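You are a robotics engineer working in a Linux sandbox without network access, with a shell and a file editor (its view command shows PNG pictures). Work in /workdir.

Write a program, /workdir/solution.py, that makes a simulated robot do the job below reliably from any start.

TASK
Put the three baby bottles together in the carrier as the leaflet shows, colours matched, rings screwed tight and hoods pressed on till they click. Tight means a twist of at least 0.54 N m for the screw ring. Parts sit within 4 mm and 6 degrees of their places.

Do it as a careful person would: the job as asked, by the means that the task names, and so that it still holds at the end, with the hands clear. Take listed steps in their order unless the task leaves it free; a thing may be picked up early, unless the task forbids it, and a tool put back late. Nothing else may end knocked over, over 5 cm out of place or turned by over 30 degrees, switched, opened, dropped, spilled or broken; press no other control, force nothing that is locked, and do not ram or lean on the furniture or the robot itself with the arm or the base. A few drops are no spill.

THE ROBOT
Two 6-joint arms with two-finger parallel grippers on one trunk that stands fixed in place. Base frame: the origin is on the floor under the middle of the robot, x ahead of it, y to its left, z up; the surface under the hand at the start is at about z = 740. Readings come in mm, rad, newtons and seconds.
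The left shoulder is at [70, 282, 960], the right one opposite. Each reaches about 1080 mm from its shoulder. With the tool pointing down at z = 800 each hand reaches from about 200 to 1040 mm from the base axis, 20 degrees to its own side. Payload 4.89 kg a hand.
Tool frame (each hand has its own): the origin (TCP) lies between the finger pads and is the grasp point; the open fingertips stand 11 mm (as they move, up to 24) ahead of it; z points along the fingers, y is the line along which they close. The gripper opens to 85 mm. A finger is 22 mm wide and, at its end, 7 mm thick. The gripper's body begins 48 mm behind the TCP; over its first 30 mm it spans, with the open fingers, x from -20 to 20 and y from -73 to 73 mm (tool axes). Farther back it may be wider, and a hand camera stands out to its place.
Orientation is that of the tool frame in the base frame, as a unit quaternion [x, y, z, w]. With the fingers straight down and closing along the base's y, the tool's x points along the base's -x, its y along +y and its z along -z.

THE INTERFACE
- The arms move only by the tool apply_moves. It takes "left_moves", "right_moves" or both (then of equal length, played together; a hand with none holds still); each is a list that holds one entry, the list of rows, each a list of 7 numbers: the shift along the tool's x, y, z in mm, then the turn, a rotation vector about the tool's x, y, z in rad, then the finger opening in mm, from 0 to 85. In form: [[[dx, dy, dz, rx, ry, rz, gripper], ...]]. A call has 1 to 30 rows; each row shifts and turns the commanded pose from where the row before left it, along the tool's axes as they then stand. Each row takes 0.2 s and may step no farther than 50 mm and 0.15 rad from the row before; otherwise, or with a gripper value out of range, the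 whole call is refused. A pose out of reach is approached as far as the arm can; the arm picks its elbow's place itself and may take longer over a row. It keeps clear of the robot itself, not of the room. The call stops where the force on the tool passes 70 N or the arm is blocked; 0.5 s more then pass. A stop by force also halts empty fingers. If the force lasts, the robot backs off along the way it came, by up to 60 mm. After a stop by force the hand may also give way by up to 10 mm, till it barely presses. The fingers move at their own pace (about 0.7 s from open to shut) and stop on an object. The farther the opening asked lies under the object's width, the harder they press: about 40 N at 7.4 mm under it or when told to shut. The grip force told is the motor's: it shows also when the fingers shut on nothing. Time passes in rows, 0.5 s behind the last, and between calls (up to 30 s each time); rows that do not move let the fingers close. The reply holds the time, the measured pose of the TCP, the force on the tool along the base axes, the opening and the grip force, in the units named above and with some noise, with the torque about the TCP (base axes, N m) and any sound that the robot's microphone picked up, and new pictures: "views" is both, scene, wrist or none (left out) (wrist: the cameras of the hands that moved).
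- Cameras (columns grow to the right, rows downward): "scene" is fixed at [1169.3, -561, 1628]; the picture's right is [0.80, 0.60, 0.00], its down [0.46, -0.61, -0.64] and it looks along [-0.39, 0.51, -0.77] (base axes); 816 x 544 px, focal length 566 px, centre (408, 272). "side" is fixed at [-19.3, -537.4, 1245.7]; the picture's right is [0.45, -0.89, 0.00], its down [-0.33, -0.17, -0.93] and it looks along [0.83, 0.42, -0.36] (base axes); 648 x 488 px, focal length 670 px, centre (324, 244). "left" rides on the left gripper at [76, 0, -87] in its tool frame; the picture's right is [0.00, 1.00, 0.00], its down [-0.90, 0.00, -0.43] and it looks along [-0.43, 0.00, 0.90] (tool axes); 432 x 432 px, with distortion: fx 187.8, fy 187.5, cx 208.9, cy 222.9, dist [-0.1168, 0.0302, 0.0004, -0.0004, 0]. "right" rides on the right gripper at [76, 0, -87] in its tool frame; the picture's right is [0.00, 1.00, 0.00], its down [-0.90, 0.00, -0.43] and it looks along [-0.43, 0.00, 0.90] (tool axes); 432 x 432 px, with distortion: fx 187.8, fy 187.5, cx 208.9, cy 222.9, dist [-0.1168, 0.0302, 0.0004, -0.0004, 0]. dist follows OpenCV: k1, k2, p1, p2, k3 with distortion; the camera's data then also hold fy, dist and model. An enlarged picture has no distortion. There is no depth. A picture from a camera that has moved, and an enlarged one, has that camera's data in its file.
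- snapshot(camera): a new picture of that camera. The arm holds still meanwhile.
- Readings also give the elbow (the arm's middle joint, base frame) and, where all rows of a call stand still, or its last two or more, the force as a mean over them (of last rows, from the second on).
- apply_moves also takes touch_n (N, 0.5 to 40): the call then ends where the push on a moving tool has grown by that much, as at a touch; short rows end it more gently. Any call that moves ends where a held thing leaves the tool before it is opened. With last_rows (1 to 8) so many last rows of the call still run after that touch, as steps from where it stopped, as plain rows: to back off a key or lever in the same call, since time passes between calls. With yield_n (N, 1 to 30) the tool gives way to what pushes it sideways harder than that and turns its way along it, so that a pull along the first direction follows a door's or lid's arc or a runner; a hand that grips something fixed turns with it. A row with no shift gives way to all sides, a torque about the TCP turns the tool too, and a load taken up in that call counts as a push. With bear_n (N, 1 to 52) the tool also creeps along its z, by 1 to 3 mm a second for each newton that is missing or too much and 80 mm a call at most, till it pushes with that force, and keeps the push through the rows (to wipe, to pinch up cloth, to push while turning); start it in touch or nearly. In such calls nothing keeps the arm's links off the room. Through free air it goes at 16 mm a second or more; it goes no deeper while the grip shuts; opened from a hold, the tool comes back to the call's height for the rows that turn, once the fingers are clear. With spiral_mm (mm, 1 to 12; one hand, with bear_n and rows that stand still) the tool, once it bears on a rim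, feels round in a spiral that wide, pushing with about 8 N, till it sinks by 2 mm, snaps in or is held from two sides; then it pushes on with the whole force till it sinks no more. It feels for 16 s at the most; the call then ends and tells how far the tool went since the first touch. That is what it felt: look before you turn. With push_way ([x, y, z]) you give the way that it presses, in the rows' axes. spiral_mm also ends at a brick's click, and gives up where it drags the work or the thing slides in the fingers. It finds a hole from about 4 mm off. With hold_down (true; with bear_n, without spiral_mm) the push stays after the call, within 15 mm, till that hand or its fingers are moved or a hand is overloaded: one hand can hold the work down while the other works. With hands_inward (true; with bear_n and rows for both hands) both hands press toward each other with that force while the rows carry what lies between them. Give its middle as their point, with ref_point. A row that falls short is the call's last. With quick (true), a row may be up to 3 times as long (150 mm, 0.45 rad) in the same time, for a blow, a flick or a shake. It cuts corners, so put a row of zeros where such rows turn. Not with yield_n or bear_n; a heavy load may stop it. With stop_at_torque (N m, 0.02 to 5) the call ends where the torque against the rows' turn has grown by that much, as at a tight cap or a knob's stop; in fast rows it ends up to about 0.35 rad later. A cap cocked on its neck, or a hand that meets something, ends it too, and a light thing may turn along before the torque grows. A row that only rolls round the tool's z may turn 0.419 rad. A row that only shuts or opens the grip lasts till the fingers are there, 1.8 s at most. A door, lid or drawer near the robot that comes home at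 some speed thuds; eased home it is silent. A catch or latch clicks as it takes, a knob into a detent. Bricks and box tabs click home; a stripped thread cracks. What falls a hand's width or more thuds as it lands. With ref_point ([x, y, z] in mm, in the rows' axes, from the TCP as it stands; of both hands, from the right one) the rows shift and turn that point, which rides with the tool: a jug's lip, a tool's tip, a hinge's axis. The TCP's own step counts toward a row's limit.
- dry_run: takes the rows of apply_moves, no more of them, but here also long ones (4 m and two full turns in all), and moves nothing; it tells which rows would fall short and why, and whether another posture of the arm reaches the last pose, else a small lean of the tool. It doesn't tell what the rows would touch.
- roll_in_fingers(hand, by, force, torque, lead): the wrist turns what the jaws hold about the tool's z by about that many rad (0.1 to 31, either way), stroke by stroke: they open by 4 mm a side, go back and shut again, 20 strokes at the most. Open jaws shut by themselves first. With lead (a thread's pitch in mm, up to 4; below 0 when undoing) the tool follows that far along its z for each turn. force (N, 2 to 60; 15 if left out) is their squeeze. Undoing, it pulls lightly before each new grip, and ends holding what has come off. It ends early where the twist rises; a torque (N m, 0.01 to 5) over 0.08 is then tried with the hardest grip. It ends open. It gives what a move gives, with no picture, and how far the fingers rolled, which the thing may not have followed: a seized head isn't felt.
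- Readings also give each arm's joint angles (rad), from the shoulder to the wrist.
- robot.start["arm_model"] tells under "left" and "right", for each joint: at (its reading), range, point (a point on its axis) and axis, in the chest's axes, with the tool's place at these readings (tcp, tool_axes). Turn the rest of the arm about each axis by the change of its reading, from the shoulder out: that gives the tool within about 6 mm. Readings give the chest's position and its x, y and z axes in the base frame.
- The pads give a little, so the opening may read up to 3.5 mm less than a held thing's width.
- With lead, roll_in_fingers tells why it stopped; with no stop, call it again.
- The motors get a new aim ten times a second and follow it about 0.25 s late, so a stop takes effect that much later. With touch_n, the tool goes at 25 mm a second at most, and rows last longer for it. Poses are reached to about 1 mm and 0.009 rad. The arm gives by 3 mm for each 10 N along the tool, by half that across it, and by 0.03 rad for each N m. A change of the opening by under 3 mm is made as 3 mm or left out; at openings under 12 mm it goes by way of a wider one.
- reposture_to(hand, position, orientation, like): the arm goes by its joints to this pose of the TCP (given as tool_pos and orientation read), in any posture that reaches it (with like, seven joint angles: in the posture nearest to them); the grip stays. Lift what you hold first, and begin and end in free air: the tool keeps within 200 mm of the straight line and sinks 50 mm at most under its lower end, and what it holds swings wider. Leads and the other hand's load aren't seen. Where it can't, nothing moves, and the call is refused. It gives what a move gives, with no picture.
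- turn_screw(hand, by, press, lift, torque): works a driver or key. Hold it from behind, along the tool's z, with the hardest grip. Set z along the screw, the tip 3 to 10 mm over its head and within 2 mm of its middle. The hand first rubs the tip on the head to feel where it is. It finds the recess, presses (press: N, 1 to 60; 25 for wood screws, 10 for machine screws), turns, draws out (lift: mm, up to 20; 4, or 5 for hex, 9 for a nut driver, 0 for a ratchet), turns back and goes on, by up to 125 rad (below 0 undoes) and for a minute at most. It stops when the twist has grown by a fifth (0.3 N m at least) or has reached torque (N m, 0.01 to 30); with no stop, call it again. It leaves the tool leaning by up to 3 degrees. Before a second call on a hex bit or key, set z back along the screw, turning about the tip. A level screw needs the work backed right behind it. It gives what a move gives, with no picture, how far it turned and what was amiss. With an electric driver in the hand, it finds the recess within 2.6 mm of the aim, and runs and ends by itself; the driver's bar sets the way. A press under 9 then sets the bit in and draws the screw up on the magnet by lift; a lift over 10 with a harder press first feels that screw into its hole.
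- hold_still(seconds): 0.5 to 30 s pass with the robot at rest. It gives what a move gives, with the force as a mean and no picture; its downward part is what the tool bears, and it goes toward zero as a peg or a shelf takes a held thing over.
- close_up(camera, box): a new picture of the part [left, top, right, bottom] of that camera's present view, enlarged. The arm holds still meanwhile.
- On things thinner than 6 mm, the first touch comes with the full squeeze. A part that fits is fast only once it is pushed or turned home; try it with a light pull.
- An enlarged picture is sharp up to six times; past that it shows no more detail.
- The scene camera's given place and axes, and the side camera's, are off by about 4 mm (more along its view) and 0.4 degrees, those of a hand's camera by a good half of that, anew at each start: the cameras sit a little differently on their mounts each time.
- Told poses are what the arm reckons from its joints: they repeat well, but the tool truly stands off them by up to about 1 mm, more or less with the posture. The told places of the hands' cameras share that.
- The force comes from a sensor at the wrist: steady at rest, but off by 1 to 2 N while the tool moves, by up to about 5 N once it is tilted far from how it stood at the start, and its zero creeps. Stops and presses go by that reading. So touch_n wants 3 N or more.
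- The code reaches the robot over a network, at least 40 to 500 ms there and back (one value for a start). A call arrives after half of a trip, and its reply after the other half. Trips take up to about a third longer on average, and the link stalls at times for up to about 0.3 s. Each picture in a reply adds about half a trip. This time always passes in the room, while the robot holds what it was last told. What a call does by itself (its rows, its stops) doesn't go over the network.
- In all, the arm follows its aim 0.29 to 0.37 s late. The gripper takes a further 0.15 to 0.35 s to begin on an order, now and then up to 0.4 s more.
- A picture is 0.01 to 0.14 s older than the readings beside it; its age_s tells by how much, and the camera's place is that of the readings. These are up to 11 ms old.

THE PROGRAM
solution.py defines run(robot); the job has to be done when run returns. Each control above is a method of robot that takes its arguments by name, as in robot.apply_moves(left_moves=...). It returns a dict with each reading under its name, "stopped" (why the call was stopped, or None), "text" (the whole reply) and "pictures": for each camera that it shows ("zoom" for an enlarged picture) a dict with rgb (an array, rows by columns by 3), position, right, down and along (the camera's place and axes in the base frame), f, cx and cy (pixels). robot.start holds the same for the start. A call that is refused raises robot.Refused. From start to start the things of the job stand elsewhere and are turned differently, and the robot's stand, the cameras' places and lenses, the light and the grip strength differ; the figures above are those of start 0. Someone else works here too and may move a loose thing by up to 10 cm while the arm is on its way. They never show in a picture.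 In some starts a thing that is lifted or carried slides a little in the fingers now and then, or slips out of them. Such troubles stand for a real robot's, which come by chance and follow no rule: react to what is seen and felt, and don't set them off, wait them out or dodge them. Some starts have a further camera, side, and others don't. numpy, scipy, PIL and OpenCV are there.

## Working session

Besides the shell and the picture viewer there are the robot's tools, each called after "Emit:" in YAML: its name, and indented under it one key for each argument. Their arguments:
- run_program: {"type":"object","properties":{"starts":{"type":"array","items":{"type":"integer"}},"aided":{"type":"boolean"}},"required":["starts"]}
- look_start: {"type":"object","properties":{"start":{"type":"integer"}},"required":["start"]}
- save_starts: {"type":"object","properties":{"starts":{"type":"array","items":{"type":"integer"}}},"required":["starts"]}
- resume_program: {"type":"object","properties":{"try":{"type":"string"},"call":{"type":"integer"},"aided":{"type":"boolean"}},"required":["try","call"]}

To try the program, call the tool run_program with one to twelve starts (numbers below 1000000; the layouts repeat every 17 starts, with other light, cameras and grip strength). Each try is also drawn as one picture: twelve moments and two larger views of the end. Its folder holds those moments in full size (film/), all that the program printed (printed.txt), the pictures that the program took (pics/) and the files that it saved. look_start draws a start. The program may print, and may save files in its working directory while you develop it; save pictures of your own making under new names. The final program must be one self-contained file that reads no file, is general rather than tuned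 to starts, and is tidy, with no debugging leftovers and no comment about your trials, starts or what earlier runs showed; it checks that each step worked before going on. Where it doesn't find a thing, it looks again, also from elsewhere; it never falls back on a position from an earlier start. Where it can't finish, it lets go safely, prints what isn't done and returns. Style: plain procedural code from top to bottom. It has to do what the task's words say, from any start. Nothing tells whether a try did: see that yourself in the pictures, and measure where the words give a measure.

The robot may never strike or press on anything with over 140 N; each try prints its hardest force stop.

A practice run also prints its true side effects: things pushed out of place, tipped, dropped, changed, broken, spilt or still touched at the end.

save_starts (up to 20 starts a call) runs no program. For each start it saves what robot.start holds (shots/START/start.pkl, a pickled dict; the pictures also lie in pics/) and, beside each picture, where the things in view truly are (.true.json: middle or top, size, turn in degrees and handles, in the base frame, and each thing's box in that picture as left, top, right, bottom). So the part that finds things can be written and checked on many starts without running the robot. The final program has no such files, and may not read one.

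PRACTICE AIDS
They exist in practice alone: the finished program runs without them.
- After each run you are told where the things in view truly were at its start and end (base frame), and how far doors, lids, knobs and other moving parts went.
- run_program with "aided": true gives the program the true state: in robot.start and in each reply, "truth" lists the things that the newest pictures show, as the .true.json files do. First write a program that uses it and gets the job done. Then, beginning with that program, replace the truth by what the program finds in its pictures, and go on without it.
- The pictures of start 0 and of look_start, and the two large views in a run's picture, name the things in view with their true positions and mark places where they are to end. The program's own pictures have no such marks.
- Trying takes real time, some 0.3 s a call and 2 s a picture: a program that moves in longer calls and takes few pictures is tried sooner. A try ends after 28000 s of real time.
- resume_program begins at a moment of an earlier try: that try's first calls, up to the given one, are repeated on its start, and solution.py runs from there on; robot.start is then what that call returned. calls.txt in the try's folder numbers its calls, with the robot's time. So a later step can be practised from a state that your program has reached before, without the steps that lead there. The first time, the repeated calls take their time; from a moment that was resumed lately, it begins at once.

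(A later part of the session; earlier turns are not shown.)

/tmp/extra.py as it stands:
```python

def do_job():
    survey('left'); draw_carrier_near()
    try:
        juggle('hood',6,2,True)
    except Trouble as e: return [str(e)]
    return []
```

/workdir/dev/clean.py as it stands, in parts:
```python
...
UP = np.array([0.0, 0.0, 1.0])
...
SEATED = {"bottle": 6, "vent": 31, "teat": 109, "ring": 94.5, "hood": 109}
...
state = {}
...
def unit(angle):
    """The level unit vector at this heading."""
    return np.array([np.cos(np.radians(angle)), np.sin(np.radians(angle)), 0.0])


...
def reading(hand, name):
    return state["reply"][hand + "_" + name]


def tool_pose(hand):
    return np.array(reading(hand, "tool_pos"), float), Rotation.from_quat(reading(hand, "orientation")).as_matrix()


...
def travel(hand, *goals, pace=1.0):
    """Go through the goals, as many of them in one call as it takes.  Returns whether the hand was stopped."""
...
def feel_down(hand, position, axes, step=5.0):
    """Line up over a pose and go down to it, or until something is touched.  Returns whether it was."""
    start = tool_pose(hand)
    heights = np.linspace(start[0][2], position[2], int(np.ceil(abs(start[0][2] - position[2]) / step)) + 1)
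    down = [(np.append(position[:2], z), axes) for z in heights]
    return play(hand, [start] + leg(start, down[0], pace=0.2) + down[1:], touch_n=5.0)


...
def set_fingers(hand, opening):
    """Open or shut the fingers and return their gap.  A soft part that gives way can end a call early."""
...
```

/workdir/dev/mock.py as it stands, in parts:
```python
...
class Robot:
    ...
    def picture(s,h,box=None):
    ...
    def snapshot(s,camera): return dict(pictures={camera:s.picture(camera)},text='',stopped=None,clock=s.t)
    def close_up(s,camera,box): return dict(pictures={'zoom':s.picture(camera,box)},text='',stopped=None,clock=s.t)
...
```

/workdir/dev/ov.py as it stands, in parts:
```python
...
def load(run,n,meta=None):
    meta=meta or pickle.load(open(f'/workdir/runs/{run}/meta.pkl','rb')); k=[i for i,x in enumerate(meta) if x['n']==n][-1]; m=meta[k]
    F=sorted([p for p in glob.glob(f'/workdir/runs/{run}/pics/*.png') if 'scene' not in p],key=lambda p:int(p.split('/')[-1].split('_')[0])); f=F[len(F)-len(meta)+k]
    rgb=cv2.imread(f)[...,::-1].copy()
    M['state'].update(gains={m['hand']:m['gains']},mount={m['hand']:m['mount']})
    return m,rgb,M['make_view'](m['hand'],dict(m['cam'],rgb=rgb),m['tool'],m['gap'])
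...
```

```bash
cd /workdir && grep -n "teat" runs/022_start207/solution.py | head -12; awk '/^\[(32[0-9]|33[0-6]) /' runs/022_start207/log.txt | cut -c1-210; echo; awk '/^\[(17[6-9]|18[0-9]) /' runs/021_start201/log.txt | cut -c1-210
```

```text
3:The left hand sets in the bottles, vents and teats; the right hand screws on the rings, while the
19:HANDLER = {"bottle": "left", "vent": "left", "teat": "left", "ring": "right", "hood": "right"}
38:    "teat": [(0, 0), (0, 17.5), (2, 17.5), (2, 14.2), (14.5, 12.8), (19.5, 10.3), (25, 5), (31.8, 5.2),
52:    "teat": [(17.5, 3), (14, 20), (6, 39)],
60:READY = {"bottle": 0, "vent": 11, "teat": 0, "ring": 0, "hood": 0}
61:SEATED = {"bottle": 6, "vent": 31, "teat": 109, "ring": 94.5, "hood": 109}
64:LEANS = {"bottle": [90], "vent": [80], "teat": [110], "ring": [90, 115, 180], "hood": [93, 180]}
71:    "teat": dict(depth=16, beyond=8, above=4.2, open=44, shut=14.5, width=(16, 30), tilts=range(0, 41, 5)),
77:SOFT_WIDTH = {"teat": 27.7, "hood": 47.3}  # unsqueezed, where the fingers take them
78:TEAT_EASED = 22.5  # the opening at which a teat is round enough to pass over the top of the vent
79:SLACK = {"bottle": 3, "vent": 9, "teat": 12, "ring": 12, "hood": 7}  # how far over its seat a part may come to bear
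1365:    if kind == "teat":
[320 570]     fit note_lost latex-teat sup 1.00 [801.2 349.4 740. ] d [0.6 0.8 0.  0.  0.  0. ] err [0.2 0.4 0.5] tilt 0
[320 570]     fit note_lost latex-teat sup 0.91 [797.4 345.  749. ] d [ 1.6  1.7 -2.4 -0.1 -1.   0.8] err [  7.8   9.4 -18.3] tilt 0
[320 570]     fit note_lost latex-teat sup 0.91 [797.4 345.  749. ] d [ 1.6  1.7 -2.5 -0.1 -1.   0.8] err [  7.8   9.4 -18.4] tilt 0
[320 570]     fit note_lost latex-teat sup 0.91 [797.4 344.9 749.1] d [ 1.6  1.8 -2.9 -0.1 -1.3  0.7] err [  7.8   9.4 -18.2] tilt 0
[320 570]     fit note_lost latex-teat sup 0.91 [797.5 345.1 748.7] d [ 1.4  1.6 -2.4  0.3 -2.8  0.6] err [  8.    9.5 -18.6] tilt 0
[320 570]     fit note_lost latex-teat sup 0.70 [798.2 344.4 754.1] d [ 2.6  2.3 -1.2 -0.7  5.   6.2] err [ -2.8   7.7 -20.1] tilt 0
[320 570]     fit note_lost latex-teat sup 0.35 [795.1 350.9 757.3] d [0.7 0.7 0.  0.2 2.3 0.9] err [  4.9  -9.6 -13.2] tilt 0
[320 570] > pick_up left latex-teat [ 840.2 -176.   849.     0.     0.     0. ]
[320 570] > close_on left latex-teat  -5.9 30
[321 577]    l 8  [712.5 208.1 825.9] F [ 0.9 -3.5 -2.2] Tz 0.24 gap 44.0 0.0 
[322 577]     fit fit_patch pink-ring sup 0.06 [771.8 -19.4 740. ] d [-18.6   2.2   0.    0.    0.    0. ] err [ 38.8 207.6   0.5] tilt 0
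[322 577]     fit fit_patch yellow-ring sup 0.11 [727.  210.9 740. ] d [5.5 3.7 0.  0.  0.  0. ] err [ -6.  437.9   0.5] tilt 0
[322 577]     fit fit_patch yellow-ring sup 0.12 [795.4 266.9 740. ] d [3.2 5.6 0.  0.  0.  0. ] err [ 62.4 493.9   0.5] tilt 0
[322 577]     fit fit_patch yellow-ring sup 0.10 [796.5 360.3 740. ] d [-9.8  7.2  0.   0.   0.   0. ] err [ 63.5 587.3   0.5] tilt 0
[322 577]     fit fit_patch pink-hood sup 0.00 [769.7   4.9 740. ] d [0. 0. 0. 0. 0. 0.] err [-112.3  279.9    0. ] tilt 0
[322 577]     fit fit_patch yellow-hood sup 0.02 [702.1 221.4 740. ] d [-6.3 12.7  0.   0.   0.   0. ] err [-179.9  496.4    0. ] tilt 0
[322 577]     fit fit_patch yellow-hood sup 0.09 [795.2 266.9 740. ] d [23.9 10.   0.   0.   0.   0. ] err [-86.8 541.9   0. ] tilt 0
[322 577]     fit fit_patch yellow-hood sup 0.05 [802.2 356.9 740. ] d [18.4 18.4  0.   0.   0.   0. ] err [-79.8 631.9   0. ] tilt 0
[322 577]     fit fit_patch yellow-hood sup 0.00 [780.8 -76.3 740. ] d [0. 0. 0. 0. 0. 0.] err [-101.2  198.7    0. ] tilt 0
[322 577]     fit fit_patch latex-teat sup 0.96 [719.7 206.9 740. ] d [11.6 -1.2  0.   0.   0.   0. ] err [ 0.7 -1.1  0.5] tilt 0
[322 577]     fit fit_patch latex-teat sup 1.02 [791.6 259.7 740. ] d [18.7  3.8  0.   0.   0.   0. ] err [ 0.6 -0.3  0.5] tilt 0
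[322 577]     fit fit_patch latex-teat sup 0.98 [800.4 348.4 740. ] d [14.6  9.4  0.   0.   0.   0. ] err [-0.6 -0.6  0.5] tilt 0
[322 577]     fit fit_patch latex-teat sup 0.06 [763.1 -47.  740. ] d [-24.6  40.3   0.    0.    0.    0. ] err [  44.1 -255.     0.5] tilt 0
[323 577]     fit close_on latex-teat sup 1.00 [719.8 207.2 740. ] d [-0.1 -0.   0.   0.   0.   0. ] err [ 0.8 -0.8  0.5] tilt 0
[324 581]    l 14 {'touch_n': 5.0} [711.2 208.  770.3] F [ 0.5 -3.5 -2.3] Tz 0.24 gap 44.0 0.0 
[325 581]     fit close_on latex-teat sup 0.98 [719.6 207.5 740. ] d [-0.1  0.3  0.   0.   0.   0. ] err [ 0.6 -0.5  0.5] tilt 0
[326 584]    l 2  [711.  207.9 770.5] F [ 0.8 -3.7  0.5] Tz 0.25 gap 19.2 17.3 
[327 584]     fit pick_up latex-teat sup 0.98 [719.3 206.3 740. ] d [-0.5 -1.   0.   0.   0.   0. ] err [-0.7 -0.7 -0.5] tilt 0
[328 590]    l 26  [ 835.4 -171.2  899.8] F [ 0.3 -3.1 -2.4] Tz 0.18 gap 19.2 17.3 
[329 590]     fit check_load latex-teat sup 0.97 [ 842.1 -176.1  869.3] d [-0. -0. -0.  0.  0.  0.] err [-0.8 -1.1 -0.2] tilt 0
[329 590]     fit check_load latex-teat sup 0.97 [ 842.2 -176.   869.7] d [0.  0.  0.4 0.  0.  0. ] err [-0.8 -1.1  0.2] tilt 0
[329 590]     fit check_load latex-teat sup 0.98 [ 839.6 -174.5  870.3] d [-2.6  1.6  1.   2.   3.1  0. ] err [-2.3 -0.2  0.7] tilt 0
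[330 590]     fit refit_bottle blue-bottle sup 1.00 [ 839.9 -176.1  746. ] d [-0.3 -0.   0.   0.   0.   0. ] err [-0.1 -1.1  0. ] tilt 0
[331 592]    l 4 {'touch_n': 5.0} [ 833.6 -170.8  895.1] F [ 0.8 -3.1 -3.1] Tz 0.17 gap 19.2 17.7 
[332 595]    l 14 {'touch_n': 5.0} [ 832.9 -171.3  889.8] F [ 0.7 -3.5 -1.4] Tz 0.21 gap 19.2 17.3 stopped in row 10 (left hand): touch
[333 597]    l 2  [ 832.9 -171.3  889.8] F [ 0.5 -3.6 -2.2] Tz 0.22 gap 23.5 3.1 
[334 601]    l 10 {'touch_n': 5.0} [ 833.4 -171.   880.6] F [ 0.4 -3.6 -1.5] Tz 0.23 gap 26.5 13.3 stopped in row 10 (left hand): touch
[335 603]    l 5  [ 834.4 -170.6  935.7] F [ 0.6 -3.3 -2.7] Tz 0.19 gap 44.0 0.1 
[336 603]     fit fit_part latex-teat sup 1.00 [ 841.  -176.1  849. ] d [ 1.1 -0.   0.   0.   0.   0. ] err [-0.  -0.1  0.5] tilt 0
[336 603] > fit_part teat yellow
[336 603] > pick_up left latex-teat [828.5 -87.2 849.    0.    0.    0. ]
[336 603] > close_on left latex-teat  6.6 15

[176 301]    l 22  [751.  280.6 824.7] F [-0.1 -0.3  0.6] Tz 0.03 gap 43.9 0.0 
[177 301]     fit fit_patch yellow-ring sup 0.12 [696.9 123.8 740. ] d [-12.7   0.3   0.    0.    0.    0. ] err [ 11.9 285.8   0.5] tilt 0
[177 301]     fit fit_patch yellow-ring sup 0.15 [746.2 289.9 740. ] d [-4.7  8.9  0.   0.   0.   0. ] err [ 61.2 451.9   0.5] tilt 0
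[177 301]     fit fit_patch yellow-hood sup 0.08 [694.  138.9 740. ] d [-12.3   2.7   0.    0.    0.    0. ] err [-229.   324.9    0. ] tilt 0
[177 301]     fit fit_patch yellow-hood sup 0.05 [766.9 281.5 740. ] d [22.7  0.5  0.   0.   0.   0. ] err [-156.1  467.5    0. ] tilt 0
[177 301]     fit fit_patch latex-teat sup 0.88 [708.7 125.2 740. ] d [ 3.1 -8.7  0.   0.   0.   0. ] err [-0.3  0.2  0.5] tilt 0
[177 301]     fit fit_patch latex-teat sup 0.97 [751.9 280.6 740. ] d [7.8 0.  0.  0.  0.  0. ] err [-0.1  0.6  0.5] tilt 0
[178 301]     fit close_on latex-teat sup 1.00 [752.3 281.  740. ] d [0.3 0.3 0.  0.  0.  0. ] err [0.3 1.  0.5] tilt 0
[179 306]    l 14 {'touch_n': 5.0} [750.5 280.9 768.4] F [-0.1 -0.5  0.4] Tz 0.04 gap 43.9 0.0 
[180 306]     fit close_on latex-teat sup 0.95 [751.6 280.8 740. ] d [-0.7 -0.2  0.   0.   0.   0. ] err [-0.4  0.8  0.5] tilt 0
[181 308]    l 2  [750.5 280.8 769.2] F [ 0.2 -0.7  0.2] Tz 0.04 gap 19.5 18.9 
[182 308]     fit pick_up latex-teat sup 0.92 [751.4 280.8 740. ] d [-0.9 -0.2  0.   0.   0.   0. ] err [-0.6 -0.2 -0.5] tilt 0
[183 315]    l 24  [809.6 -59.5 901. ] F [-0.5 -0.2  0.2] Tz 0.01 gap 19.2 19.1 
[184 315]     fit check_load latex-teat sup 0.14 [810.5 -59.8 871.8] d [0.1 0.2 0.  0.  0.  0. ] err [0.5 0.3 3.3] tilt 5
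[184 315]     fit check_load latex-teat sup 0.97 [810.3 -60.2 866.9] d [-0.1 -0.3 -4.9  0.   0.   0. ] err [ 0.3 -0.2 -1.6] tilt 5
[184 315]     fit check_load latex-teat sup 0.89 [810.7 -60.4 867.4] d [ 0.3 -0.5 -4.4 -1.  -1.7  0. ] err [ 0.1 -0.  -1.1] tilt 5
[185 315]     fit refit_bottle yellow-bottle sup 1.00 [807.6 -60.5 746. ] d [-0.2  0.1  0.   0.   0.   0. ] err [-0.4  0.5  0. ] tilt 0
[186 317]    l 3 {'touch_n': 5.0} [806.6 -59.7 897.8] F [ 0.  -0.6  0.4] Tz 0.03 gap 19.2 18.8 
[187 320]    l 13 {'touch_n': 5.0} [807.2 -60.1 892.4] F [-0.3 -0.4  1.3] Tz 0.02 gap 19.2 18.6 stopped in row 9 (left hand): touch
[188 322]    l 5  [807.1 -60.2 946.6] F [-0.1 -0.5 -0.4] Tz 0.02 gap 43.9 0.1 
[189 322]     fit fit_part latex-teat sup 0.00 [807.6 -60.5 849. ] d [0. 0. 0. 0. 0. 0.] err [-3.4 87.5  0.5] tilt 0
[189 322] !!! TROUBLE the latex teat does not sit in its place
[189 322] > fit_part teat yellow
```

```bash
cd /workdir && cat > dev/teaterr.py <<'EOF'
import glob, re, numpy as np
rows = []
for f in sorted(glob.glob('/workdir/runs/0[234]*/log.txt')):
    if int(f.split('/')[-2][:3]) < 29: continue
    L = open(f).read().splitlines()
    for i, l in enumerate(L):
        if 'fit fit_part latex-teat' in l:
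            j = max(k for k in range(i) if '> fit_part teat' in L[k])
            g = lambda key: [np.array(re.search(r'err \[([-\d. ]+)\]', x)[1].split(), float) for x in L[j:i] if key in x and 'err' in x]
            a, b, c, d = g('fit close_on latex'), g('fit pick_up latex'), g('fit check_load latex'), g('green-vent')
            if a and b and c and d:
                rows.append(np.r_[a[-1], b[-1], c[0], d[-1]])
R = np.array(rows); np.set_printoptions(precision=2, suppress=True, linewidth=200)
print(len(R)); print('mean', R.mean(0)); print('sd', R.std(0))
D = R[:, 6:8] - R[:, 9:11]; print('teat-vent', D.mean(0), D.std(0), np.sort(np.linalg.norm(D, axis=1))[-10:])
EOF
python3 dev/teaterr.py; awk '/^\[(16[0-9]|17[0-3]) /' runs/040_start1004/log.txt | cut -c1-210; sed -n '/^def refit_bottle/,/^def [a-z_]*(/p;/^def grip_view/,/^def fit/p;/^def note_in_hand/,/^def lose/p' dev/clean.py | head -120
```

```text
0
mean nan
sd nan
[160 230]    l 16  [697.  279.6 824.9] F [ 0.2  0.2 -0.5] Tz 0.0 gap 43.6 0.0 
[161 230]     fit fit_patch pink-ring sup 0.00 [782.3  11.8 740. ] d [0. 0. 0. 0. 0. 0.] err [ 68.3 277.8   0.5] tilt 0
[161 230]     fit fit_patch yellow-ring sup 0.09 [699.1 291.5 740. ] d [-0.5 11.3  0.   0.   0.   0. ] err [-14.9 557.5   0.5] tilt 0
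[161 230]     fit fit_patch yellow-ring sup 0.07 [739.1 188.9 740. ] d [ -1.5 -12.2   0.    0.    0.    0. ] err [ 25.1 454.9   0.5] tilt 0
[161 230]     fit fit_patch pink-hood sup 0.00 [764.6  37.6 740. ] d [0. 0. 0. 0. 0. 0.] err [-141.4  300.6    0. ] tilt 0
[161 230]     fit fit_patch yellow-hood sup 0.02 [684.8 291.7 740. ] d [-5.  11.5  0.   0.   0.   0. ] err [-221.2  554.7    0. ] tilt 0
[161 230]     fit fit_patch yellow-hood sup 0.03 [705.5 207.5 740. ] d [-21.4  -1.2   0.    0.    0.    0. ] err [-200.5  470.5    0. ] tilt 0
[161 230]     fit fit_patch latex-teat sup 0.96 [701.  279.8 740. ] d [ 9.6 -0.1  0.   0.   0.   0. ] err [-1.  -1.2  0.5] tilt 0
[161 230]     fit fit_patch latex-teat sup 0.96 [739.4 201.6 740. ] d [10.8 -5.5  0.   0.   0.   0. ] err [-0.6 -1.4  0.5] tilt 0
[162 230]     fit close_on latex-teat sup 1.00 [701.  280.2 740. ] d [-0.9 -0.4  0.   0.   0.   0. ] err [-1.  -0.8  0.5] tilt 0
[163 234]    l 13 {'touch_n': 5.0} [695.6 280.2 771.4] F [ 0.2  0.4 -0.9] Tz -0.01 gap 43.6 0.0 
[164 234]     fit close_on latex-teat sup 0.95 [701.1 280.1 740. ] d [ 0.1 -0.1  0.   0.   0.   0. ] err [-0.9 -0.9  0.5] tilt 0
[165 237]    l 2  [695.4 280.1 771.5] F [ 0.   0.1 -0.9] Tz 0.0 gap 19.2 15.5 
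[166 237]     fit pick_up latex-teat sup 1.03 [701.1 278.  740. ] d [ 0.1 -2.2  0.   0.   0.   0. ] err [-0.9 -2.  -0.5] tilt 0
[167 243]    l 28  [ 800.  -156.3  901.7] F [-0.2  0.2 -1.1] Tz -0.02 gap 19.2 15.9 
[168 243]     fit check_load latex-teat sup 0.92 [ 803.8 -160.9  870.2] d [-0. -0. -0.  0.  0.  0.] err [-1.2 -1.  -0.3] tilt 1
[168 243]     fit check_load latex-teat sup 0.92 [ 803.8 -160.9  870.3] d [-0.  -0.   0.1  0.   0.   0. ] err [-1.2 -1.  -0.2] tilt 1
[168 243]     fit check_load latex-teat sup 0.93 [ 802.5 -160.   870.2] d [-1.3  0.8 -0.   2.5  4.2  0. ] err [-1.1 -1.  -0.4] tilt 1
[169 243]     fit refit_bottle blue-bottle sup 0.98 [ 804.9 -162.1  746. ] d [-0.3  0.2  0.   0.   0.   0. ] err [-0.1 -1.1  0. ] tilt 0
[170 245]    l 4 {'touch_n': 5.0} [ 798.7 -156.2  894.9] F [ 0.3  0.3 -0.5] Tz -0.03 gap 19.2 16.3 
[171 248]    l 13 {'touch_n': 5.0} [ 800.  -156.6  889.9] F [-0.1  0.3  0.3] Tz -0.01 gap 19.6 16.1 stopped in row 10 (left hand): touch
[172 250]    l 5  [ 800.3 -156.8  945.2] F [-0.1  0.4 -1. ] Tz -0.03 gap 44.0 0.1 
[173 250]     fit fit_part latex-teat sup 1.00 [ 803.3 -162.1  849. ] d [-0.1 -1.   0.   0.   0.   0. ] err [-0.7 -1.1  0.5] tilt 0
[173 250] > fit_part teat yellow
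[173 250] > pick_up left latex-teat [809.7 -72.5 849.    0.    0.    0. ]
[173 250] > close_on left latex-teat  -5.8 10
def note_in_hand(hand, thing, pose):
    position, axes = tool_pose(hand)
    thing["in_hand"] = axes.T @ (pose[:3] - position), axes.T @ axes_of(pose)[:, 2]
    thing["pose"], state["held"][hand] = None, thing


def safe_height(hand, position, axes):
    """How high the tool must be for the hand and its load to pass over everything on the way to a pose."""
    origin, first = tool_pose(hand)
    points, thing = hand_points(state["opening"][hand]), state["held"][hand]
    if thing:
        points = np.vstack([points, (hull_of(thing["kind"], held_pose(hand)) - origin) @ first])
    turn, found, height = Rotation.from_matrix(first.T @ axes).as_rotvec(), obstacles(), 0.0
    for share in np.linspace(0, 1, int(np.linalg.norm(position - origin) / 20 + np.linalg.norm(turn) * 6) + 2):
        spot = np.append(origin[:2] + share * (position - origin)[:2], TABLE_Z)
        cloud = arm_points(hand, points, spot, first @ turn_matrix(share * turn))
        beside, above = gaps_to(found, cloud)
        height = max(height, TABLE_Z + 11 - np.min(above[beside < 18], initial=cloud[:, 2].min() - TABLE_Z - 9))
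    return height


def pass_over(hand, position, axes):
    """Go up as far as is needed, across, and down to a pose."""
    origin, first = tool_pose(hand)
    height = safe_height(hand, position, axes)
    goals = [(np.append(origin[:2], height), first)] if height > origin[2] + 2 else []
    goals += [(np.append(position[:2], height), axes)] if height > position[2] + 2 else []
    stopped = travel(hand, *goals, (position, axes), pace=0.8 if state["held"][hand] else 1.0)
    if stopped and state["held"][hand] and reading(hand, "grasp_force") < 1.0:
        lose_load(hand)
    if stopped:
        raise Trouble(f"the {hand} hand was stopped on its way")
    if np.linalg.norm(tool_pose(hand)[0] - position) > 6 or np.trace(tool_pose(hand)[1].T @ axes) < 2.99:
        raise Trouble(f"the {hand} hand fell short of its goal")


def move_over(hand, position, axes):
    """Go to a pose by a way that leads over everything, stays in reach and does not roll the wrist past its stop."""
    origin, first = tool_pose(hand)
    way = [(origin, first)] + leg((origin, first), (position, axes))
    spares, rolls, _ = zip(*[posture(hand, *pose) for pose in way])
    if min(spares) < min(5, spares[0], spares[-1]) or abs(np.unwrap(rolls, period=360)).max() > 166:
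        halfway = np.append((origin + position)[:2] / 2, max(origin[2], position[2], CARRY_Z))
        pass_over(hand, halfway, orientation(outward(hand, halfway) + (rolls[0] + rolls[-1]) / 2))
    pass_over(hand, position, axes)


def park(hand):
    if np.linalg.norm(tool_pose(hand)[0] - PARKED[hand]) > 10:
        move_over(hand, PARKED[hand], orientation(0))


# ---------------------------------------------------------------- finding things

def things(kind, colour=None):
    return [thing for thing in state["things"] if thing["kind"] == kind and colour in (None, thing["colour"])]


def name_of(thing):
    return f"{thing['colour']} {thing['kind']}"


def loose_parts():
    """The parts that are neither built in nor held."""
    return [thing for thing in state["things"] if thing["kind"] in HANDLER and not thing["seat"]
            and all(thing is not load for load in state["held"].values())]


def lose(thing, near):
def grip_view(hand, thing, pose):
    """A close view of the part between the fingers, in which a soft part's outline is squeezed as the part is."""
    view, across, kind = view_of(hand, thing, pose), tool_pose(hand)[1][:, 1], thing["kind"]
    squeeze = np.clip(1 - reading(hand, "finger_gap") / SOFT_WIDTH[kind], 0, 0.36) if kind in SOFT_WIDTH else 0.0
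    return dict(view, axes=(np.eye(3) - squeeze * np.outer(across, across)) @ view["axes"])


def looks_hollow(view, kind, pose):
    """Whether the middle of the part's top is dark, as a ring's is and a hood's is not.  None if it is hidden."""
    value = view["hsv"][..., 2]
    top = project(view, placed(np.array([6 * unit(a) + UP * PROFILES[kind][-1][0] for a in range(0, 360, 40)]), pose))
    if sample(view["hidden"], top, outside=1.0).mean() > 0.3:
        return None
    return np.median(sample(value, top)) < 0.58 * np.percentile(value[outline(view, kind, pose)[2] > 0], 80)


def is_gone(view, thing):
    """Whether bare table shows where a part is thought to be."""
    sight = middle_of(thing["kind"], thing["pose"]) - view["position"]
    if sight @ view["axes"][:, 2] < 0.7 * np.linalg.norm(sight) or np.linalg.norm(sight) > 400:
        return False
    inside = outline(view, thing["kind"], thing["pose"])[2]
    if thing["kind"] == "bottle":
        fill_hull(inside, project(view, placed(MESHES["bottle"], thing["pose"])))
    return np.sum(colour_mask(view, "table")[inside > view["hidden"]]) > 0.6 * np.sum(inside) > 10


def note_standing(hand, view, group, recheck):
    """Note where like parts stand ready in a wide picture.  Returns the close views that it took of them."""
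    kind, sightings = group[0]["kind"], []
    view, floor = without(view, [other for other in look_alikes(group[0]) if other[0] != kind]), TABLE_Z + READY[kind]

    def unlikeness(thing, pose):
        if thing["pose"] is None:
            return 30.0
        return min(np.linalg.norm(thing["pose"][:2] - pose[:2]), 31.0 if thing["colour"] in COLOURS else np.inf)

    for pixel in patches(view, group[0]["colour"], middle_of(kind, upright(0, 0, floor))[2], 100):
        pose, support = fit_patch(view, group[0], pixel, floor)
        thing = min(group, key=lambda t: unlikeness(t, pose))
        if support < 0.45 or not (0 if recheck else 8) <= unlikeness(thing, pose) <= 31:
            continue
        close = close_view(hand, kind, pose)
        fitted, support = fit_pose(close, thing, pose, (15, 15, 2 * recheck, 0, 0, 0))
        if support > 0.75 and (kind not in ("ring", "hood") or looks_hollow(close, kind, fitted) == (kind == "ring")):
            thing["pose"] = upright(*fitted[:2], floor)
            sightings.append((thing, close, find_edges(close, thing, fitted, 1.5), fitted))
    return sightings


def ways_to_rest(view, kind, pixel):/workdir/dev/teaterr.py:14: RuntimeWarning: Mean of empty slice.
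  print(len(R)); print('mean', R.mean(0)); print('sd', R.std(0))
numpy/_core/_methods.py:144: RuntimeWarning: invalid value encountered in scalar divide
  ret = ret.dtype.type(ret / rcount)
numpy/_core/_methods.py:222: RuntimeWarning: Degrees of freedom <= 0 for slice
  ret = _var(a, axis=axis, dtype=dtype, out=out, ddof=ddof,
numpy/_core/_methods.py:180: RuntimeWarning: invalid value encountered in divide
  arrmean = um.true_divide(arrmean, div, out=arrmean,
numpy/_core/_methods.py:214: RuntimeWarning: invalid value encountered in scalar divide
  ret = ret.dtype.type(ret / rcount)
Traceback (most recent call last):
  File "/workdir/dev/teaterr.py", line 15, in <module>
    D = R[:, 6:8] - R[:, 9:11]; print('teat-vent', D.mean(0), D.std(0), np.sort(np.linalg.norm(D, axis=1))[-10:])
        ~^^^^^^^^
IndexError: too many indices for array: array is 1-dimensional, but 2 were indexed
```

```bash
cd /workdir && awk '/^def (refit_bottle|look_at|view_of|close_view|fit_pose|doubt_for|held_pose|note_carrier|refit_carrier|without|look_alikes|find_edges)\(/{p=1;print;next} /^def /{p=0} p' dev/clean.py
```

```text
def doubt_for(kind, pose, shift):
    """How far each number of a pose may be off: a part that stands on the table can only have shifted."""
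    if lean_of(pose) < 0.1 and pose[2] == TABLE_Z + READY[kind]:
        return shift, shift, 0, 0, 0, 0
    return shift, shift, 3, 0.07, 0.07, shift / 60


# ---------------------------------------------------------------- pictures

def find_edges(view, thing, pose, span):
    """For each outline point in sight, the nearest edge of the thing's colour within span mm."""
    points, normals, mask = outline(view, thing["kind"], pose)
    if len(points) < 8:
        return None
    world = placed(points, pose)
    pixels = project(view, world)
    scale = ((world - view["position"]) @ view["axes"][:, 2]) / view["focal"][0]
    steps = np.linspace(-1, 1, 41) * np.clip(span / np.median(scale), 2.0, 80.0)
    lines = pixels[:, None] + steps[:, None] * normals[:, None]
    colour = sample(colour_mask(view, thing["colour"]), lines) - 0.5
    behind = screened(view, world) & (thing["kind"] != "carrier")
    hidden = (sample(view["hidden"], lines, outside=1.0) > 0.1) | behind[:, None]
    falls = (colour[:, :-1] > 0) & (colour[:, 1:] <= 0) & ~hidden[:, :-1] & ~hidden[:, 1:]
    where = steps[:-1] + np.diff(steps) * colour[:, :-1] / np.maximum(-np.diff(colour), 1e-6)
    where = np.where(falls, where, np.inf)
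    offset = np.take_along_axis(where, abs(where).argmin(axis=1)[:, None], 1)[:, 0]
    found = np.isfinite(offset)
    if np.count_nonzero(found) < 8:
        return None
    normals, pixels = normals[found], pixels[found] + offset[found, None] * normals[found]
    fine = np.linspace(-1, 1, 13) * np.clip(0.9 / np.median(scale), 1.5, 4.0)
    slope = np.diff(sample(view["rgb"], pixels[:, None] + fine[:, None] * normals[:, None]), axis=1)
    weight = np.sum(slope ** 2, axis=2) ** 1.5 + 1e-12
    pixels = pixels + normals * (weight @ (fine[1:] + fine[:-1]) / 2 / weight.sum(axis=1))[:, None]
    return {"points": points[found], "normals": normals, "scale": scale[found], "pixels": pixels,
            "in_sight": np.count_nonzero(~hidden[:, 20]), "all": len(points), "mask": mask,
            "open": 1 - behind.mean()}


def fit_pose(view, thing, guess, doubt, spans=(12, 6, 3, 1.5)):
    """Fit the thing's outline to the picture; doubt tells how far each number of the pose may be off,
    or lists the likely changes of the pose.

    Returns the pose and the share of the outline in sight that lies on an edge.
    """
    doubt = np.array(doubt, float)
    basis = doubt.T if doubt.ndim == 2 else np.diag(doubt)[:, doubt > 0]
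    change = np.zeros(basis.shape[1])
    for span in spans:
        edges = find_edges(view, thing, guess + basis @ change, span)
        if edges is None:
            return guess, 0.0
        change = least_squares(
            lambda c: np.append(softened(edge_misfit(view, edges, guess + basis @ c), span / 3), c),
            change, method="lm", xtol=1e-3, ftol=1e-3).x
    pose = guess + basis @ change
    close = abs(edge_misfit(view, edges, pose)) < np.maximum(0.9, 1.1 * edges["scale"])
    support = np.count_nonzero(close) / max(edges["in_sight"], 0.4 * edges["all"])
    inside = (edges["mask"] > 0) & (view["hidden"] == 0)
    filled = colour_mask(view, thing["colour"])[inside].mean() if inside.any() else 0.0
    return pose, support * min(1.0, filled / (0.6 * edges["open"]))


def held_pose(hand):
    """The pose of what the hand holds."""
    (position, axes), (foot, axis) = tool_pose(hand), state["held"][hand]["in_hand"]
    return np.append(position + axes @ foot, turn_onto(UP, axes @ axis))


def close_view(hand, kind, pose):
    """An enlarged picture of the place where a part has this pose."""
    wide, tool = state["wide"][hand], tool_pose(hand)
    carried = tool[1] @ wide["tool"][1].T
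    now = dict(wide, position=tool[0] + carried @ (wide["position"] - wide["tool"][0]), axes=carried @ wide["axes"])
    radius = 58.0 if shape_of(kind, pose) == "whole vent" else 42.0
    pixels = project(now, middle_of(kind, pose) + radius * np.vstack([now["axes"].T, -now["axes"].T]))
    size = np.array(wide["hidden"].shape[::-1])
    centre, half = np.clip(pixels.mean(axis=0), 0, size), max(np.ptp(pixels, axis=0).max() / 2, 16)
    box = np.clip([centre - half, centre + half], 0, size).astype(int).ravel().tolist()
    picture = call("close_up", camera=hand, box=box)["pictures"]["zoom"]
    return make_view(hand, picture, tool, reading(hand, "finger_gap"))


def without(view, parts):
    """The view with the patches that these (kind, pose) parts cover left out of account."""
    hidden = view["hidden"].copy()
    for kind, pose in parts:
        if pose is not None and (middle_of(kind, pose) - view["position"]) @ view["axes"][:, 2] > 50:
            hidden |= cv2.dilate(outline(view, kind, pose)[2], np.ones((7, 7), np.uint8))
    return dict(view, hidden=hidden)


def look_alikes(thing):
    """(kind, pose) of the other parts that have this one's colour."""
    return [(other["kind"], other["pose"]) for other in state["things"]
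            if other is not thing and other["colour"] == thing["colour"] and other["kind"] in HANDLER]


def view_of(hand, thing, pose):
    """A close view of a thing, without other things that are in the hand or have its colour."""
    load = state["held"][hand]
    in_hand = [(load["kind"], held_pose(hand))] if load and load is not thing else []
    return without(close_view(hand, thing["kind"], pose), in_hand + look_alikes(thing))


def look_at(hand, thing, pose, doubt):
    """Fit a thing near a pose in a new close view.  Returns its pose and the support for it."""
    return fit_pose(view_of(hand, thing, pose), thing, pose, doubt)


def note_carrier(pose):
    """Give the carrier a new pose, and with it everything that stands in it."""
    carrier = things("carrier")[0]
    for thing in state["things"]:
        if thing["seat"]:
            thing["pose"][:2] = placed(np.append(in_frame_of(thing["pose"], carrier["pose"]), 0), pose)[:2]
    carrier["pose"] = pose


def refit_carrier(hand):
    """Measure the carrier from where the hand is; if it is not where it stood, look for it."""
    carrier = things("carrier")[0]
    pose, support = fit_pose(wide_view(hand), carrier, carrier["pose"], (15, 15, 0, 0, 0, 0.1), (12, 6, 3, 2))
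    if support < 0.5:
        find_carrier(hand)
        raise Trouble("the carrier was not where it had stood")
    note_carrier(pose)


def refit_bottle(hand, colour):
    """Measure a bottle that stands in the carrier; if it is not where it stood, look for the carrier."""
    bottle = things("bottle", colour)[0]
    pose, support = look_at(hand, bottle, bottle["pose"], (15, 15, 0, 0, 0, 0))
    if support < 0.55:
        find_carrier(hand)
        raise Trouble(f"the {colour} bottle was not where it had stood")
    shift = pose[:2] - bottle["pose"][:2]
    for thing in state["things"]:
        if thing["seat"] == colour:
            thing["pose"][:2] += shift


# ---------------------------------------------------------------- taking and setting down
```

```bash
cd /workdir && cat dev/ov.py; echo -----; cat dev/resume.py; echo -----; awk '/^def (make_view|shape_of|outline|screened|placed|project)\(/{p=1;print;next} /^def /{p=0} p' dev/clean.py
```

```text
"""Overlay logged fits on a run's pictures: ov.py RUN n n ..."""
import sys,pickle,glob,cv2,numpy as np
M={}; exec(open('/workdir/dev/clean.py').read(),M)
def load(run,n,meta=None):
    meta=meta or pickle.load(open(f'/workdir/runs/{run}/meta.pkl','rb')); k=[i for i,x in enumerate(meta) if x['n']==n][-1]; m=meta[k]
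    F=sorted([p for p in glob.glob(f'/workdir/runs/{run}/pics/*.png') if 'scene' not in p],key=lambda p:int(p.split('/')[-1].split('_')[0])); f=F[len(F)-len(meta)+k]
    rgb=cv2.imread(f)[...,::-1].copy()
    M['state'].update(gains={m['hand']:m['gains']},mount={m['hand']:m['mount']})
    return m,rgb,M['make_view'](m['hand'],dict(m['cam'],rgb=rgb),m['tool'],m['gap'])
def sheet(ims,H=330,cols=4):
    ims=[cv2.resize(i,(H,H),interpolation=cv2.INTER_AREA) for i in ims]; cols=min(cols,len(ims))
    while len(ims)%cols: ims.append(ims[0]*0)
    cv2.imwrite('/workdir/dev/a.png',np.vstack([np.hstack(ims[i:i+cols]) for i in range(0,len(ims),cols)])[...,::-1])
def draw(im,v,kind,p,c=(255,255,255)):
    pts=M['outline'](v,kind,p)[0]
    for q in M['project'](v,M['placed'](pts,p)): cv2.circle(im,tuple(np.round(np.clip(q,-999,999)).astype(int).tolist()),1,c,-1)
if __name__=='__main__':
    ims=[]
    for a in sys.argv[1:]:
        if not a.isdigit(): run=a; meta=pickle.load(open(f'/workdir/runs/{run}/meta.pkl','rb')); continue
        m,im,v=load(run,int(a),meta)
        for c in cv2.findContours(v['hidden'],cv2.RETR_LIST,cv2.CHAIN_APPROX_NONE)[0]: cv2.drawContours(im,[c],-1,(255,0,0),1)
        for i,(k,col,g,d,p,s) in enumerate(m['fits']): draw(im,v,k,p,[(255,255,255),(0,255,255),(255,0,255)][i%3])
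        cv2.putText(im,a+' '+' '.join(f'{f[0][:2]}{f[5]:.2f}' for f in m['fits']),(4,18),0,.6,(255,255,0),2); ims.append(im)
    sheet(ims,H=420 if len(ims)<4 else 330)
-----
"""resume.py RUN n [steps] [extra.py]: make solution.py go on from the state dumped at log number n, for so many steps."""
import sys,pickle,base64,zlib
run,n=sys.argv[1],int(sys.argv[2]); steps=int(sys.argv[3]) if len(sys.argv)>3 else 1
D=pickle.load(open(f'/workdir/runs/{run}/states.pkl','rb')); assert n in D,list(D)
open('/workdir/solution.py','w').write(open('/workdir/dev/hooked.py').read()+f'''
import base64 as _b,zlib as _z
def survey(hand):
    if hand=='right': return
    s=_pk.loads(_z.decompress(_b.b64decode({base64.b64encode(zlib.compress(D[n]))!r}))); s['bare']=np.unpackbits(s['bare'])[:state['bare'].size].reshape(state['bare'].shape)>0
    state.update(s)
    R=[t for t in state['things'] if t['kind']=='rack']
    if len(R)==3:
        P=np.array([t['pose'][:2] for t in R]); d=max((a-b for a in P for b in P),key=np.linalg.norm)
        state['things']=[t for t in state['things'] if t['kind']!='rack']+[dict(R[0],colour='white',pose=upright(*P.mean(0),740,np.degrees(np.arctan2(d[1],d[0]))))]
    state['racks']=things('rack'); state['robot'].start.setdefault('arm_model',{pickle.load(open('/workdir/shots/0/start.pkl','rb'))['arm_model']!r})
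    for t in state['things']: t['given_up']=False; t.setdefault('grip',GRIPS.get(t['kind']))
    for h in PARKED: wide_view(h)
def draw_carrier_near(): pass
def note_rack(): pass
_left=[{steps}]; _fit=fit_part
def fit_part(kind,colour):
    if built_in(kind,colour) or _left[0]<=0: return
    _fit(kind,colour); _left[0]-=1
_tig=tighten; _hood=put_hood_on
def tighten(colour):
    if _left[0]>0 and not any(t['seat'] for t in things('hood')) and things('ring',colour)[0]['pose'][2]>TABLE_Z+SEATED['ring']+2: _tig(colour); _left[0]-=1
def put_hood_on(colour):
    if _left[0]>0: _hood(colour)
'''+(open(sys.argv[4]).read() if len(sys.argv)>4 else ''))
-----
def placed(points, pose):
    """Points of a part in the base frame."""
    return points @ axes_of(pose).T + pose[:3]


def shape_of(kind, pose):
    return "whole vent" if kind == "vent" and (has_fallen(pose) or pose[2] > TABLE_Z + 60) else kind


def project(view, points):
    """Pixels of points in the base frame."""
    seen = (points - view["position"]) @ view["axes"]
    x, y = np.moveaxis(seen[..., :2] / np.maximum(seen[..., 2:], 5.0), -1, 0)
    k1, k2, p1, p2, k3 = view["dist"]
    r2 = np.minimum(x * x + y * y, 4.0)
    gain = 1 + r2 * (k1 + r2 * (k2 + r2 * k3))
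    x, y = (x * gain + 2 * p1 * x * y + p2 * (r2 + 2 * x * x),
            y * gain + 2 * p2 * x * y + p1 * (r2 + 2 * y * y))
    return np.stack([x, y], -1) * view["focal"] + view["centre"]


def make_view(hand, picture, tool, gap):
    """A picture with its corrected camera, the part that the hand hides, and balanced colours."""
    rgb = cv2.GaussianBlur(picture["rgb"].astype(np.float32) / 255, (0, 0), 0.6)
    view = {"told": (np.array(picture["position"], float),
                     np.array([picture["right"], picture["down"], picture["along"]], float).T),
            "focal": np.array([picture["f"], picture.get("fy", picture["f"])], float),
            "centre": np.array([picture["cx"], picture["cy"]], float),
            "dist": np.array(picture.get("dist", np.zeros(5)), float),
            "tool": tool, "masks": {}, "hidden": np.zeros(rgb.shape[:2], np.uint8)}
    view = remounted(view, state["mount"][hand])
    for box in hand_boxes(gap)[:9]:
        box = box + 1.5 * np.sign(box - box.mean(axis=0))
        fill_hull(view["hidden"], project(view, box @ tool[1].T + tool[0]))
    if hand not in state["gains"]:
        state["gains"][hand] = white_balance(view, rgb)
    rgb = (rgb * state["gains"][hand]).astype(np.float32)
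    return dict(view, rgb=rgb, hsv=cv2.cvtColor(rgb, cv2.COLOR_RGB2HSV))


def outline(view, kind, pose):
    """The part's points on its outline in the picture, their outward normals, and its mask."""
    mesh = MESHES[shape_of(kind, pose)]
    grid = project(view, placed(mesh, pose))
    quads = np.stack([grid[:-1, :-1], grid[:-1, 1:], grid[1:, 1:], grid[1:, :-1]], axis=2)
    a, b = quads[:, :, 2] - quads[:, :, 0], quads[:, :, 3] - quads[:, :, 1]
    facing = a[..., 0] * b[..., 1] < a[..., 1] * b[..., 0]
    mask = np.zeros(view["hidden"].shape, np.uint8)
    for quad in np.round(np.clip(quads[facing], -2e3, 2e3) * 8).astype(np.int32):
        cv2.fillConvexPoly(mask, quad, 1, shift=3)
    stacked = np.pad(facing, ((1, 1), (0, 0)))
    corners = [mesh[:-1, :-1], mesh[:-1, 1:], mesh[1:, 1:], mesh[1:, :-1]]
    neighbours = [stacked[:-2], np.roll(facing, -1, 1), stacked[2:], np.roll(facing, 1, 1)]
    points, sides = [], []
    for k, neighbour in enumerate(neighbours):
        rim = facing & ~neighbour
        points.append((corners[k] + corners[(k + 1) % 4])[rim] / 2)
        sides.append((quads[:, :, (k + 1) % 4] - quads[:, :, k])[rim])
    points, sides = np.vstack(points), np.vstack(sides)
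    length = np.linalg.norm(sides, axis=1)
    normals = sides[:, ::-1] * [-1, 1] / np.maximum(length, 1e-6)[:, None]
    if len(points) == 0:
        return points, normals, mask
    beyond = project(view, placed(points, pose)) + 2.0 * normals
    outer = (length > 0.2) & (sample(mask, beyond) < 0.5)
    return points[outer], normals[outer], mask


def screened(view, points):
    """Which points lie behind the carrier or the rack, as the camera sees them."""
    behind, eye = np.zeros(len(points), bool), view["position"]
    for kind, place, radius, top in obstacles():
        if kind in OBLONGS:
            crossing = eye + (points - eye) * (eye[2] - top) / np.maximum(eye[2] - points[:, 2:], 1.0)
            behind |= (points[:, 2] < top - 3) & (side_distance(crossing, kind, place) <= radius)
    return behind
```

```bash
cd /workdir && cat > dev/ventfit.py <<'EOF'
"""How well is the teat aimed at the vent: as now, and with the vent measured in the hover picture."""
import sys, glob, pickle, numpy as np
sys.path.insert(0, '/workdir/dev'); from ov import *
np.set_printoptions(precision=2, suppress=True, linewidth=200)
rows = []
for d in sorted(glob.glob('/workdir/runs/0[234]*/meta.pkl')):
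    run = d.split('/')[-2]
    if int(run[:3]) not in (21, 29, 36, 40): continue
    meta = pickle.load(open(d, 'rb'))
    for k, m in enumerate(meta[:-2]):
        f, g = m['fits'], meta[k + 1]['fits']
        if len(f) == 3 and f[0][0] == 'teat' and g and g[0][0] == 'bottle' and f[0][4][2] > 860 and m['truth']:
            teat = next((x[4] for x in f if x[5] > 0.7), f[0][4]); bottle = g[0][4]
            T = meta[k + 1]['truth']
            near = lambda name: min((t for t in T if name in t['name']), key=lambda t: np.linalg.norm(np.array(t['centre'][:2]) - bottle[:2]) - 0.001 * t['centre'][2])
            tt, tv, tb = near('teat'), near('tube'), near('vented')
            # the vent as it was known
            old = None
            for mm in meta[:k][::-1]:
                c = [x for x in mm['fits'] if x[0] == 'vent' and x[4][2] < 775 and np.linalg.norm(x[4][:2] - g[0][2][:2]) < 8]
                if c: old = c[-1][4][:2] + bottle[:2] - g[0][2][:2]; break
            if old is None: continue
            M['state']['things'] = []
            M['obstacles'] = lambda *a: []
            out = []
            for n in (m['n'], meta[k + 1]['n']):
                _, im, v = load(run, n, meta)
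                v = M['without'](v, [('teat', teat)])
                p, s = M['fit_pose'](v, dict(kind='vent', colour='green'), M['upright'](*bottle[:2], 771), (3, 3, 0, 0, 0, 0), (6, 3, 1.5))
                out.append((p[:2], s))
            ax = m['tool'][1]; fwd = -ax[:2, 0] / np.linalg.norm(ax[:2, 0]); R = np.array([fwd, [-fwd[1], fwd[0]]])
            foot_true = np.array(tt['centre'][:2], float)
            e_teat = R @ (teat[:2] - foot_true)
            row = np.r_[e_teat, R @ (old - tv['centre'][:2]), R @ (out[0][0] - tv['centre'][:2]), R @ (out[1][0] - tv['centre'][:2]), out[0][1], out[1][1], tt['tilt'], tt['centre'][2] - teat[2] - 19.5]
            rows.append(row)
R = np.array(rows); np.save('/workdir/dev/ventfit.npy', R)
print(len(R)); print('mean', R.mean(0)); print('sd  ', R.std(0)); print('min support', R[:, 8:10].min(0))
for name, c in (('old', 2), ('same picture', 4), ('bottle picture', 6)):
    D = R[:, c:c + 2] - R[:, :2]; print(name, D.mean(0), D.std(0), np.sort(np.linalg.norm(D, axis=1))[-6:])
EOF
OMP_NUM_THREADS=1 python3 dev/ventfit.py
```

```text
78
mean [-0.5  -0.09  0.15 -0.17 -0.26 -0.04 -0.08 -0.02  1.    0.97  0.15  0.07]
sd   [0.67 0.81 1.09 1.42 0.59 0.67 0.65 0.67 0.04 0.08 0.64 0.46]
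min support [0.82 0.67]
old [ 0.65 -0.08] [1.07 1.29] [2.94 3.05 3.13 3.52 4.39 5.04]
same picture [0.24 0.04] [0.61 0.63] [1.53 1.58 1.59 1.6  1.6  1.81]
bottle picture [0.42 0.07] [0.74 0.63] [1.81 1.86 1.95 2.03 2.2  2.2 ]
```

```bash
cd /workdir && cat > dev/reltest.py <<'EOF'


def run(robot):
    state.update(robot=robot, reply=dict(robot.start), heard="", opening={"left": 14.5, "right": 85.0})
    H = "left"
    def truth():
        T = robot.snapshot(camera="left")["truth"]
        teat = [t for t in T if "teat" in t["name"] and np.hypot(t["centre"][0] - 756, t["centre"][1] + 41) < 30 and t["centre"][2] > 850]
        vent = [t for t in T if "tube" in t["name"] and np.hypot(t["centre"][0] - 756, t["centre"][1] + 41) < 30]
        return (teat[0] if teat else None), (vent[0] if vent else None)
    p0, axes = tool_pose(H)
    robot.close_up(camera="left", box=[160, 210, 260, 310]); truth()
    set_fingers(H, 20); set_fingers(H, 44)
    teat, vent = truth()
    line = ""
    for k, (ahead, aside) in enumerate(OFFSETS):
        if not teat or teat["centre"][2] > 869:
            line += f" NOT SEATED {teat and (teat['centre'], teat['tilt'])}"; break
        grip_at = np.array([teat["centre"][0], teat["centre"][1], 0]) - [754, -41, 0] + p0 + [0, 0, -10.5]
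        travel(H, (grip_at, axes))
        set_fingers(H, 22)
        table = np.array([672.0, 0.0, grip_at[2] - 109])
        travel(H, (grip_at + UP * 25, axes), (np.append(table[:2], grip_at[2] + 25), axes), (table + UP * 0.5, axes))
        set_fingers(H, 40)
        gap = set_fingers(H, 14.5)
        travel(H, (np.append(table[:2], grip_at[2] + 25), axes), (grip_at + UP * 23, axes))
        teat, vent = truth()
        if not teat:
            line += " lost on the way"; break
        aim = tool_pose(H)[0] + np.append(np.array(vent["centre"][:2]) - teat["centre"][:2], 0) + ahead * unit(-22) + aside * unit(68)
        aim[2] = tool_pose(H)[0][2] - (teat["centre"][2] - 868)
        if not feel_down(H, aim + UP * 15, axes):
            feel_down(H, aim - UP * 1.5, axes, step=1.5)
        before = round(tool_pose(H)[0][2] - aim[2])
        state["heard"] = ""
        notes = release(H, aim, axes)
        teat, vent = truth()
        line += f" | {ahead},{aside} g{gap:.0f} h{before}{notes} {'thud' * ('thud' in state['heard'])}"
    print(line)
EOF
cat > dev/rel_a.py <<'EOF'
OFFSETS = [(s * a, 0) for a in (0, 0.5, 1, 1, 1.5, 1.5, 1.5, 2, 2, 2, 2.5, 2.5, 2.5, 3, 3, 3, 3.5, 4) for s in (1, -1)]
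def release(H, aim, axes):
    set_fingers(H, 44)
    return ""
EOF
cat dev/clean.py dev/reltest.py dev/rel_a.py > solution.py
```

```text
(no output)
```

Emit:
resume_program:
  try: "041_start5007"
  call: 221
  aided: true

```text
start 5007: the program ran to its end; ended at 501 s after 82 calls; force stops 0; side effects: none; picture: runs/049_start5007/film.png
truly, at the start (base frame, mm): bottle carrier middle [847.0, -54.0, 757.0], turned -118.0 degrees; vented bottle middle [796.0, 237.0, 790.0], turned -98.0 degrees; vent tube middle [973.0, 279.0, 795.0], turned -105.0 degrees; latex teat middle [740.0, 315.0, 759.0], turned -128.0 degrees; vented bottle middle [853.0, 142.0, 790.0], turned -95.0 degrees; vent tube middle [956.0, 216.0, 795.0], turned -105.0 degrees; latex teat middle [698.0, 83.0, 759.0], turned -54.0 degrees; vented bottle middle [823.0, 331.0, 790.0], turned -59.0 degrees; vent tube middle [940.0, 153.0, 795.0], turned -105.0 degrees; latex teat middle [743.0, 153.0, 759.0], turned -89.0 degrees; screw ring middle [730.0, -435.0, 750.0], turned -76.0 degrees; bottle hood middle [967.0, -270.0, 763.0], turned -116.0 degrees; screw ring middle [798.0, -276.0, 750.0], turned -98.0 degrees; bottle hood middle [951.0, -471.0, 763.0], turned -106.0 degrees; screw ring middle [676.0, -307.0, 750.0], turned -83.0 degrees; bottle hood middle [872.0, -261.0, 763.0], turned -76.0 degrees
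truly, at the end (base frame, mm): bottle carrier middle [758.0, -41.0, 757.0], turned -111.0 degrees; vented bottle middle [790.0, 42.0, 796.0], turned -112.0 degrees; vent tube middle [789.0, 42.0, 815.0], turned 152.0 degrees; latex teat middle [725.0, -125.0, 868.0], turned -164.0 degrees; vented bottle middle [757.0, -41.0, 796.0], turned -109.0 degrees; vent tube middle [757.0, -41.0, 815.0], turned -121.0 degrees; latex teat middle [761.0, -54.0, 873.0], turned -62.0 degrees; vented bottle middle [726.0, -126.0, 796.0], turned -97.0 degrees; vent tube middle [725.0, -125.0, 815.0], turned -134.0 degrees; latex teat middle [743.0, 153.0, 759.0], turned -89.0 degrees; screw ring middle [730.0, -435.0, 750.0], turned -76.0 degrees; bottle hood middle [967.0, -270.0, 763.0], turned -116.0 degrees; screw ring middle [798.0, -276.0, 750.0], turned -98.0 degrees; bottle hood middle [951.0, -471.0, 763.0], turned -106.0 degrees; screw ring middle [676.0, -307.0, 750.0], turned -83.0 degrees; bottle hood middle [872.0, -261.0, 763.0], turned -76.0 degrees
 | 0,0 g19 h10  | 0,0 g19 h10  | 0.5,0 g19 h8  | -0.5,0 g19 h11  | 1,0 g19 h10  | -1,0 g19 h10  | 1,0 g19 h11  NOT SEATED ([761.0, -54.0, 873.0], 27)
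```

```bash
cd /workdir && cat > dev/griptest.py <<'EOF'


def run(robot):
    state.update(robot=robot, reply=dict(robot.start), heard="", opening={"left": 14.5, "right": 85.0})
    H = "left"
    def truth():
        T = robot.snapshot(camera="left")["truth"]
        return min((t for t in T if "teat" in t["name"]), key=lambda t: np.linalg.norm(np.array(t["centre"]) - tool_pose(H)[0]))
    def show(tag, pic=False):
        t = truth()
        print(tag, reading(H, "finger_gap"), reading(H, "grasp_force"), t["centre"], t["tilt"])
        if pic: robot.close_up(camera="left", box=[160, 210, 260, 310])
    p0, axes = tool_pose(H)
    robot.close_up(camera="left", box=[160, 210, 260, 310]); truth()
    set_fingers(H, 20); set_fingers(H, 44)
    teat = truth()
    grip_at = np.array([teat["centre"][0], teat["centre"][1], 0]) - [754, -41, 0] + p0 + [0, 0, -10.5]
    travel(H, (grip_at, axes))
    set_fingers(H, 22)
    table = np.array([672.0, 0.0, grip_at[2] - 109])
    travel(H, (grip_at + UP * 25, axes), (np.append(table[:2], grip_at[2] + 25), axes), (table + UP * 0.5, axes))
    for eased in (22, 23.5, 25, 26.5):
        set_fingers(H, 40); travel(H, (table + UP * 0.5, axes)); set_fingers(H, 14.5)
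        travel(H, (table + UP * 4.5, axes)); set_fingers(H, eased); show(f"eased {eased}", True)
        travel(H, (table + UP * 7.5, axes)); show("  lifted")
        travel(H, (table + UP * 0.5, axes))
    for shut in (26, 24.5, 23):
        set_fingers(H, 40); travel(H, (table + UP * 0.5, axes)); set_fingers(H, shut)
        travel(H, (table + UP * 5.5, axes)); show(f"light {shut}")
        travel(H, (table + UP * 0.5, axes))
    for shut in (8, 5, 0):
        set_fingers(H, 40); travel(H, (table + UP * 21, axes)); set_fingers(H, shut)
        travel(H, (table + UP * 26, axes)); show(f"nipple {shut}", True)
        travel(H, (table + UP * 21, axes))
    set_fingers(H, 40)
EOF
cat dev/clean.py dev/griptest.py > solution.py
```

```text
(no output)
```

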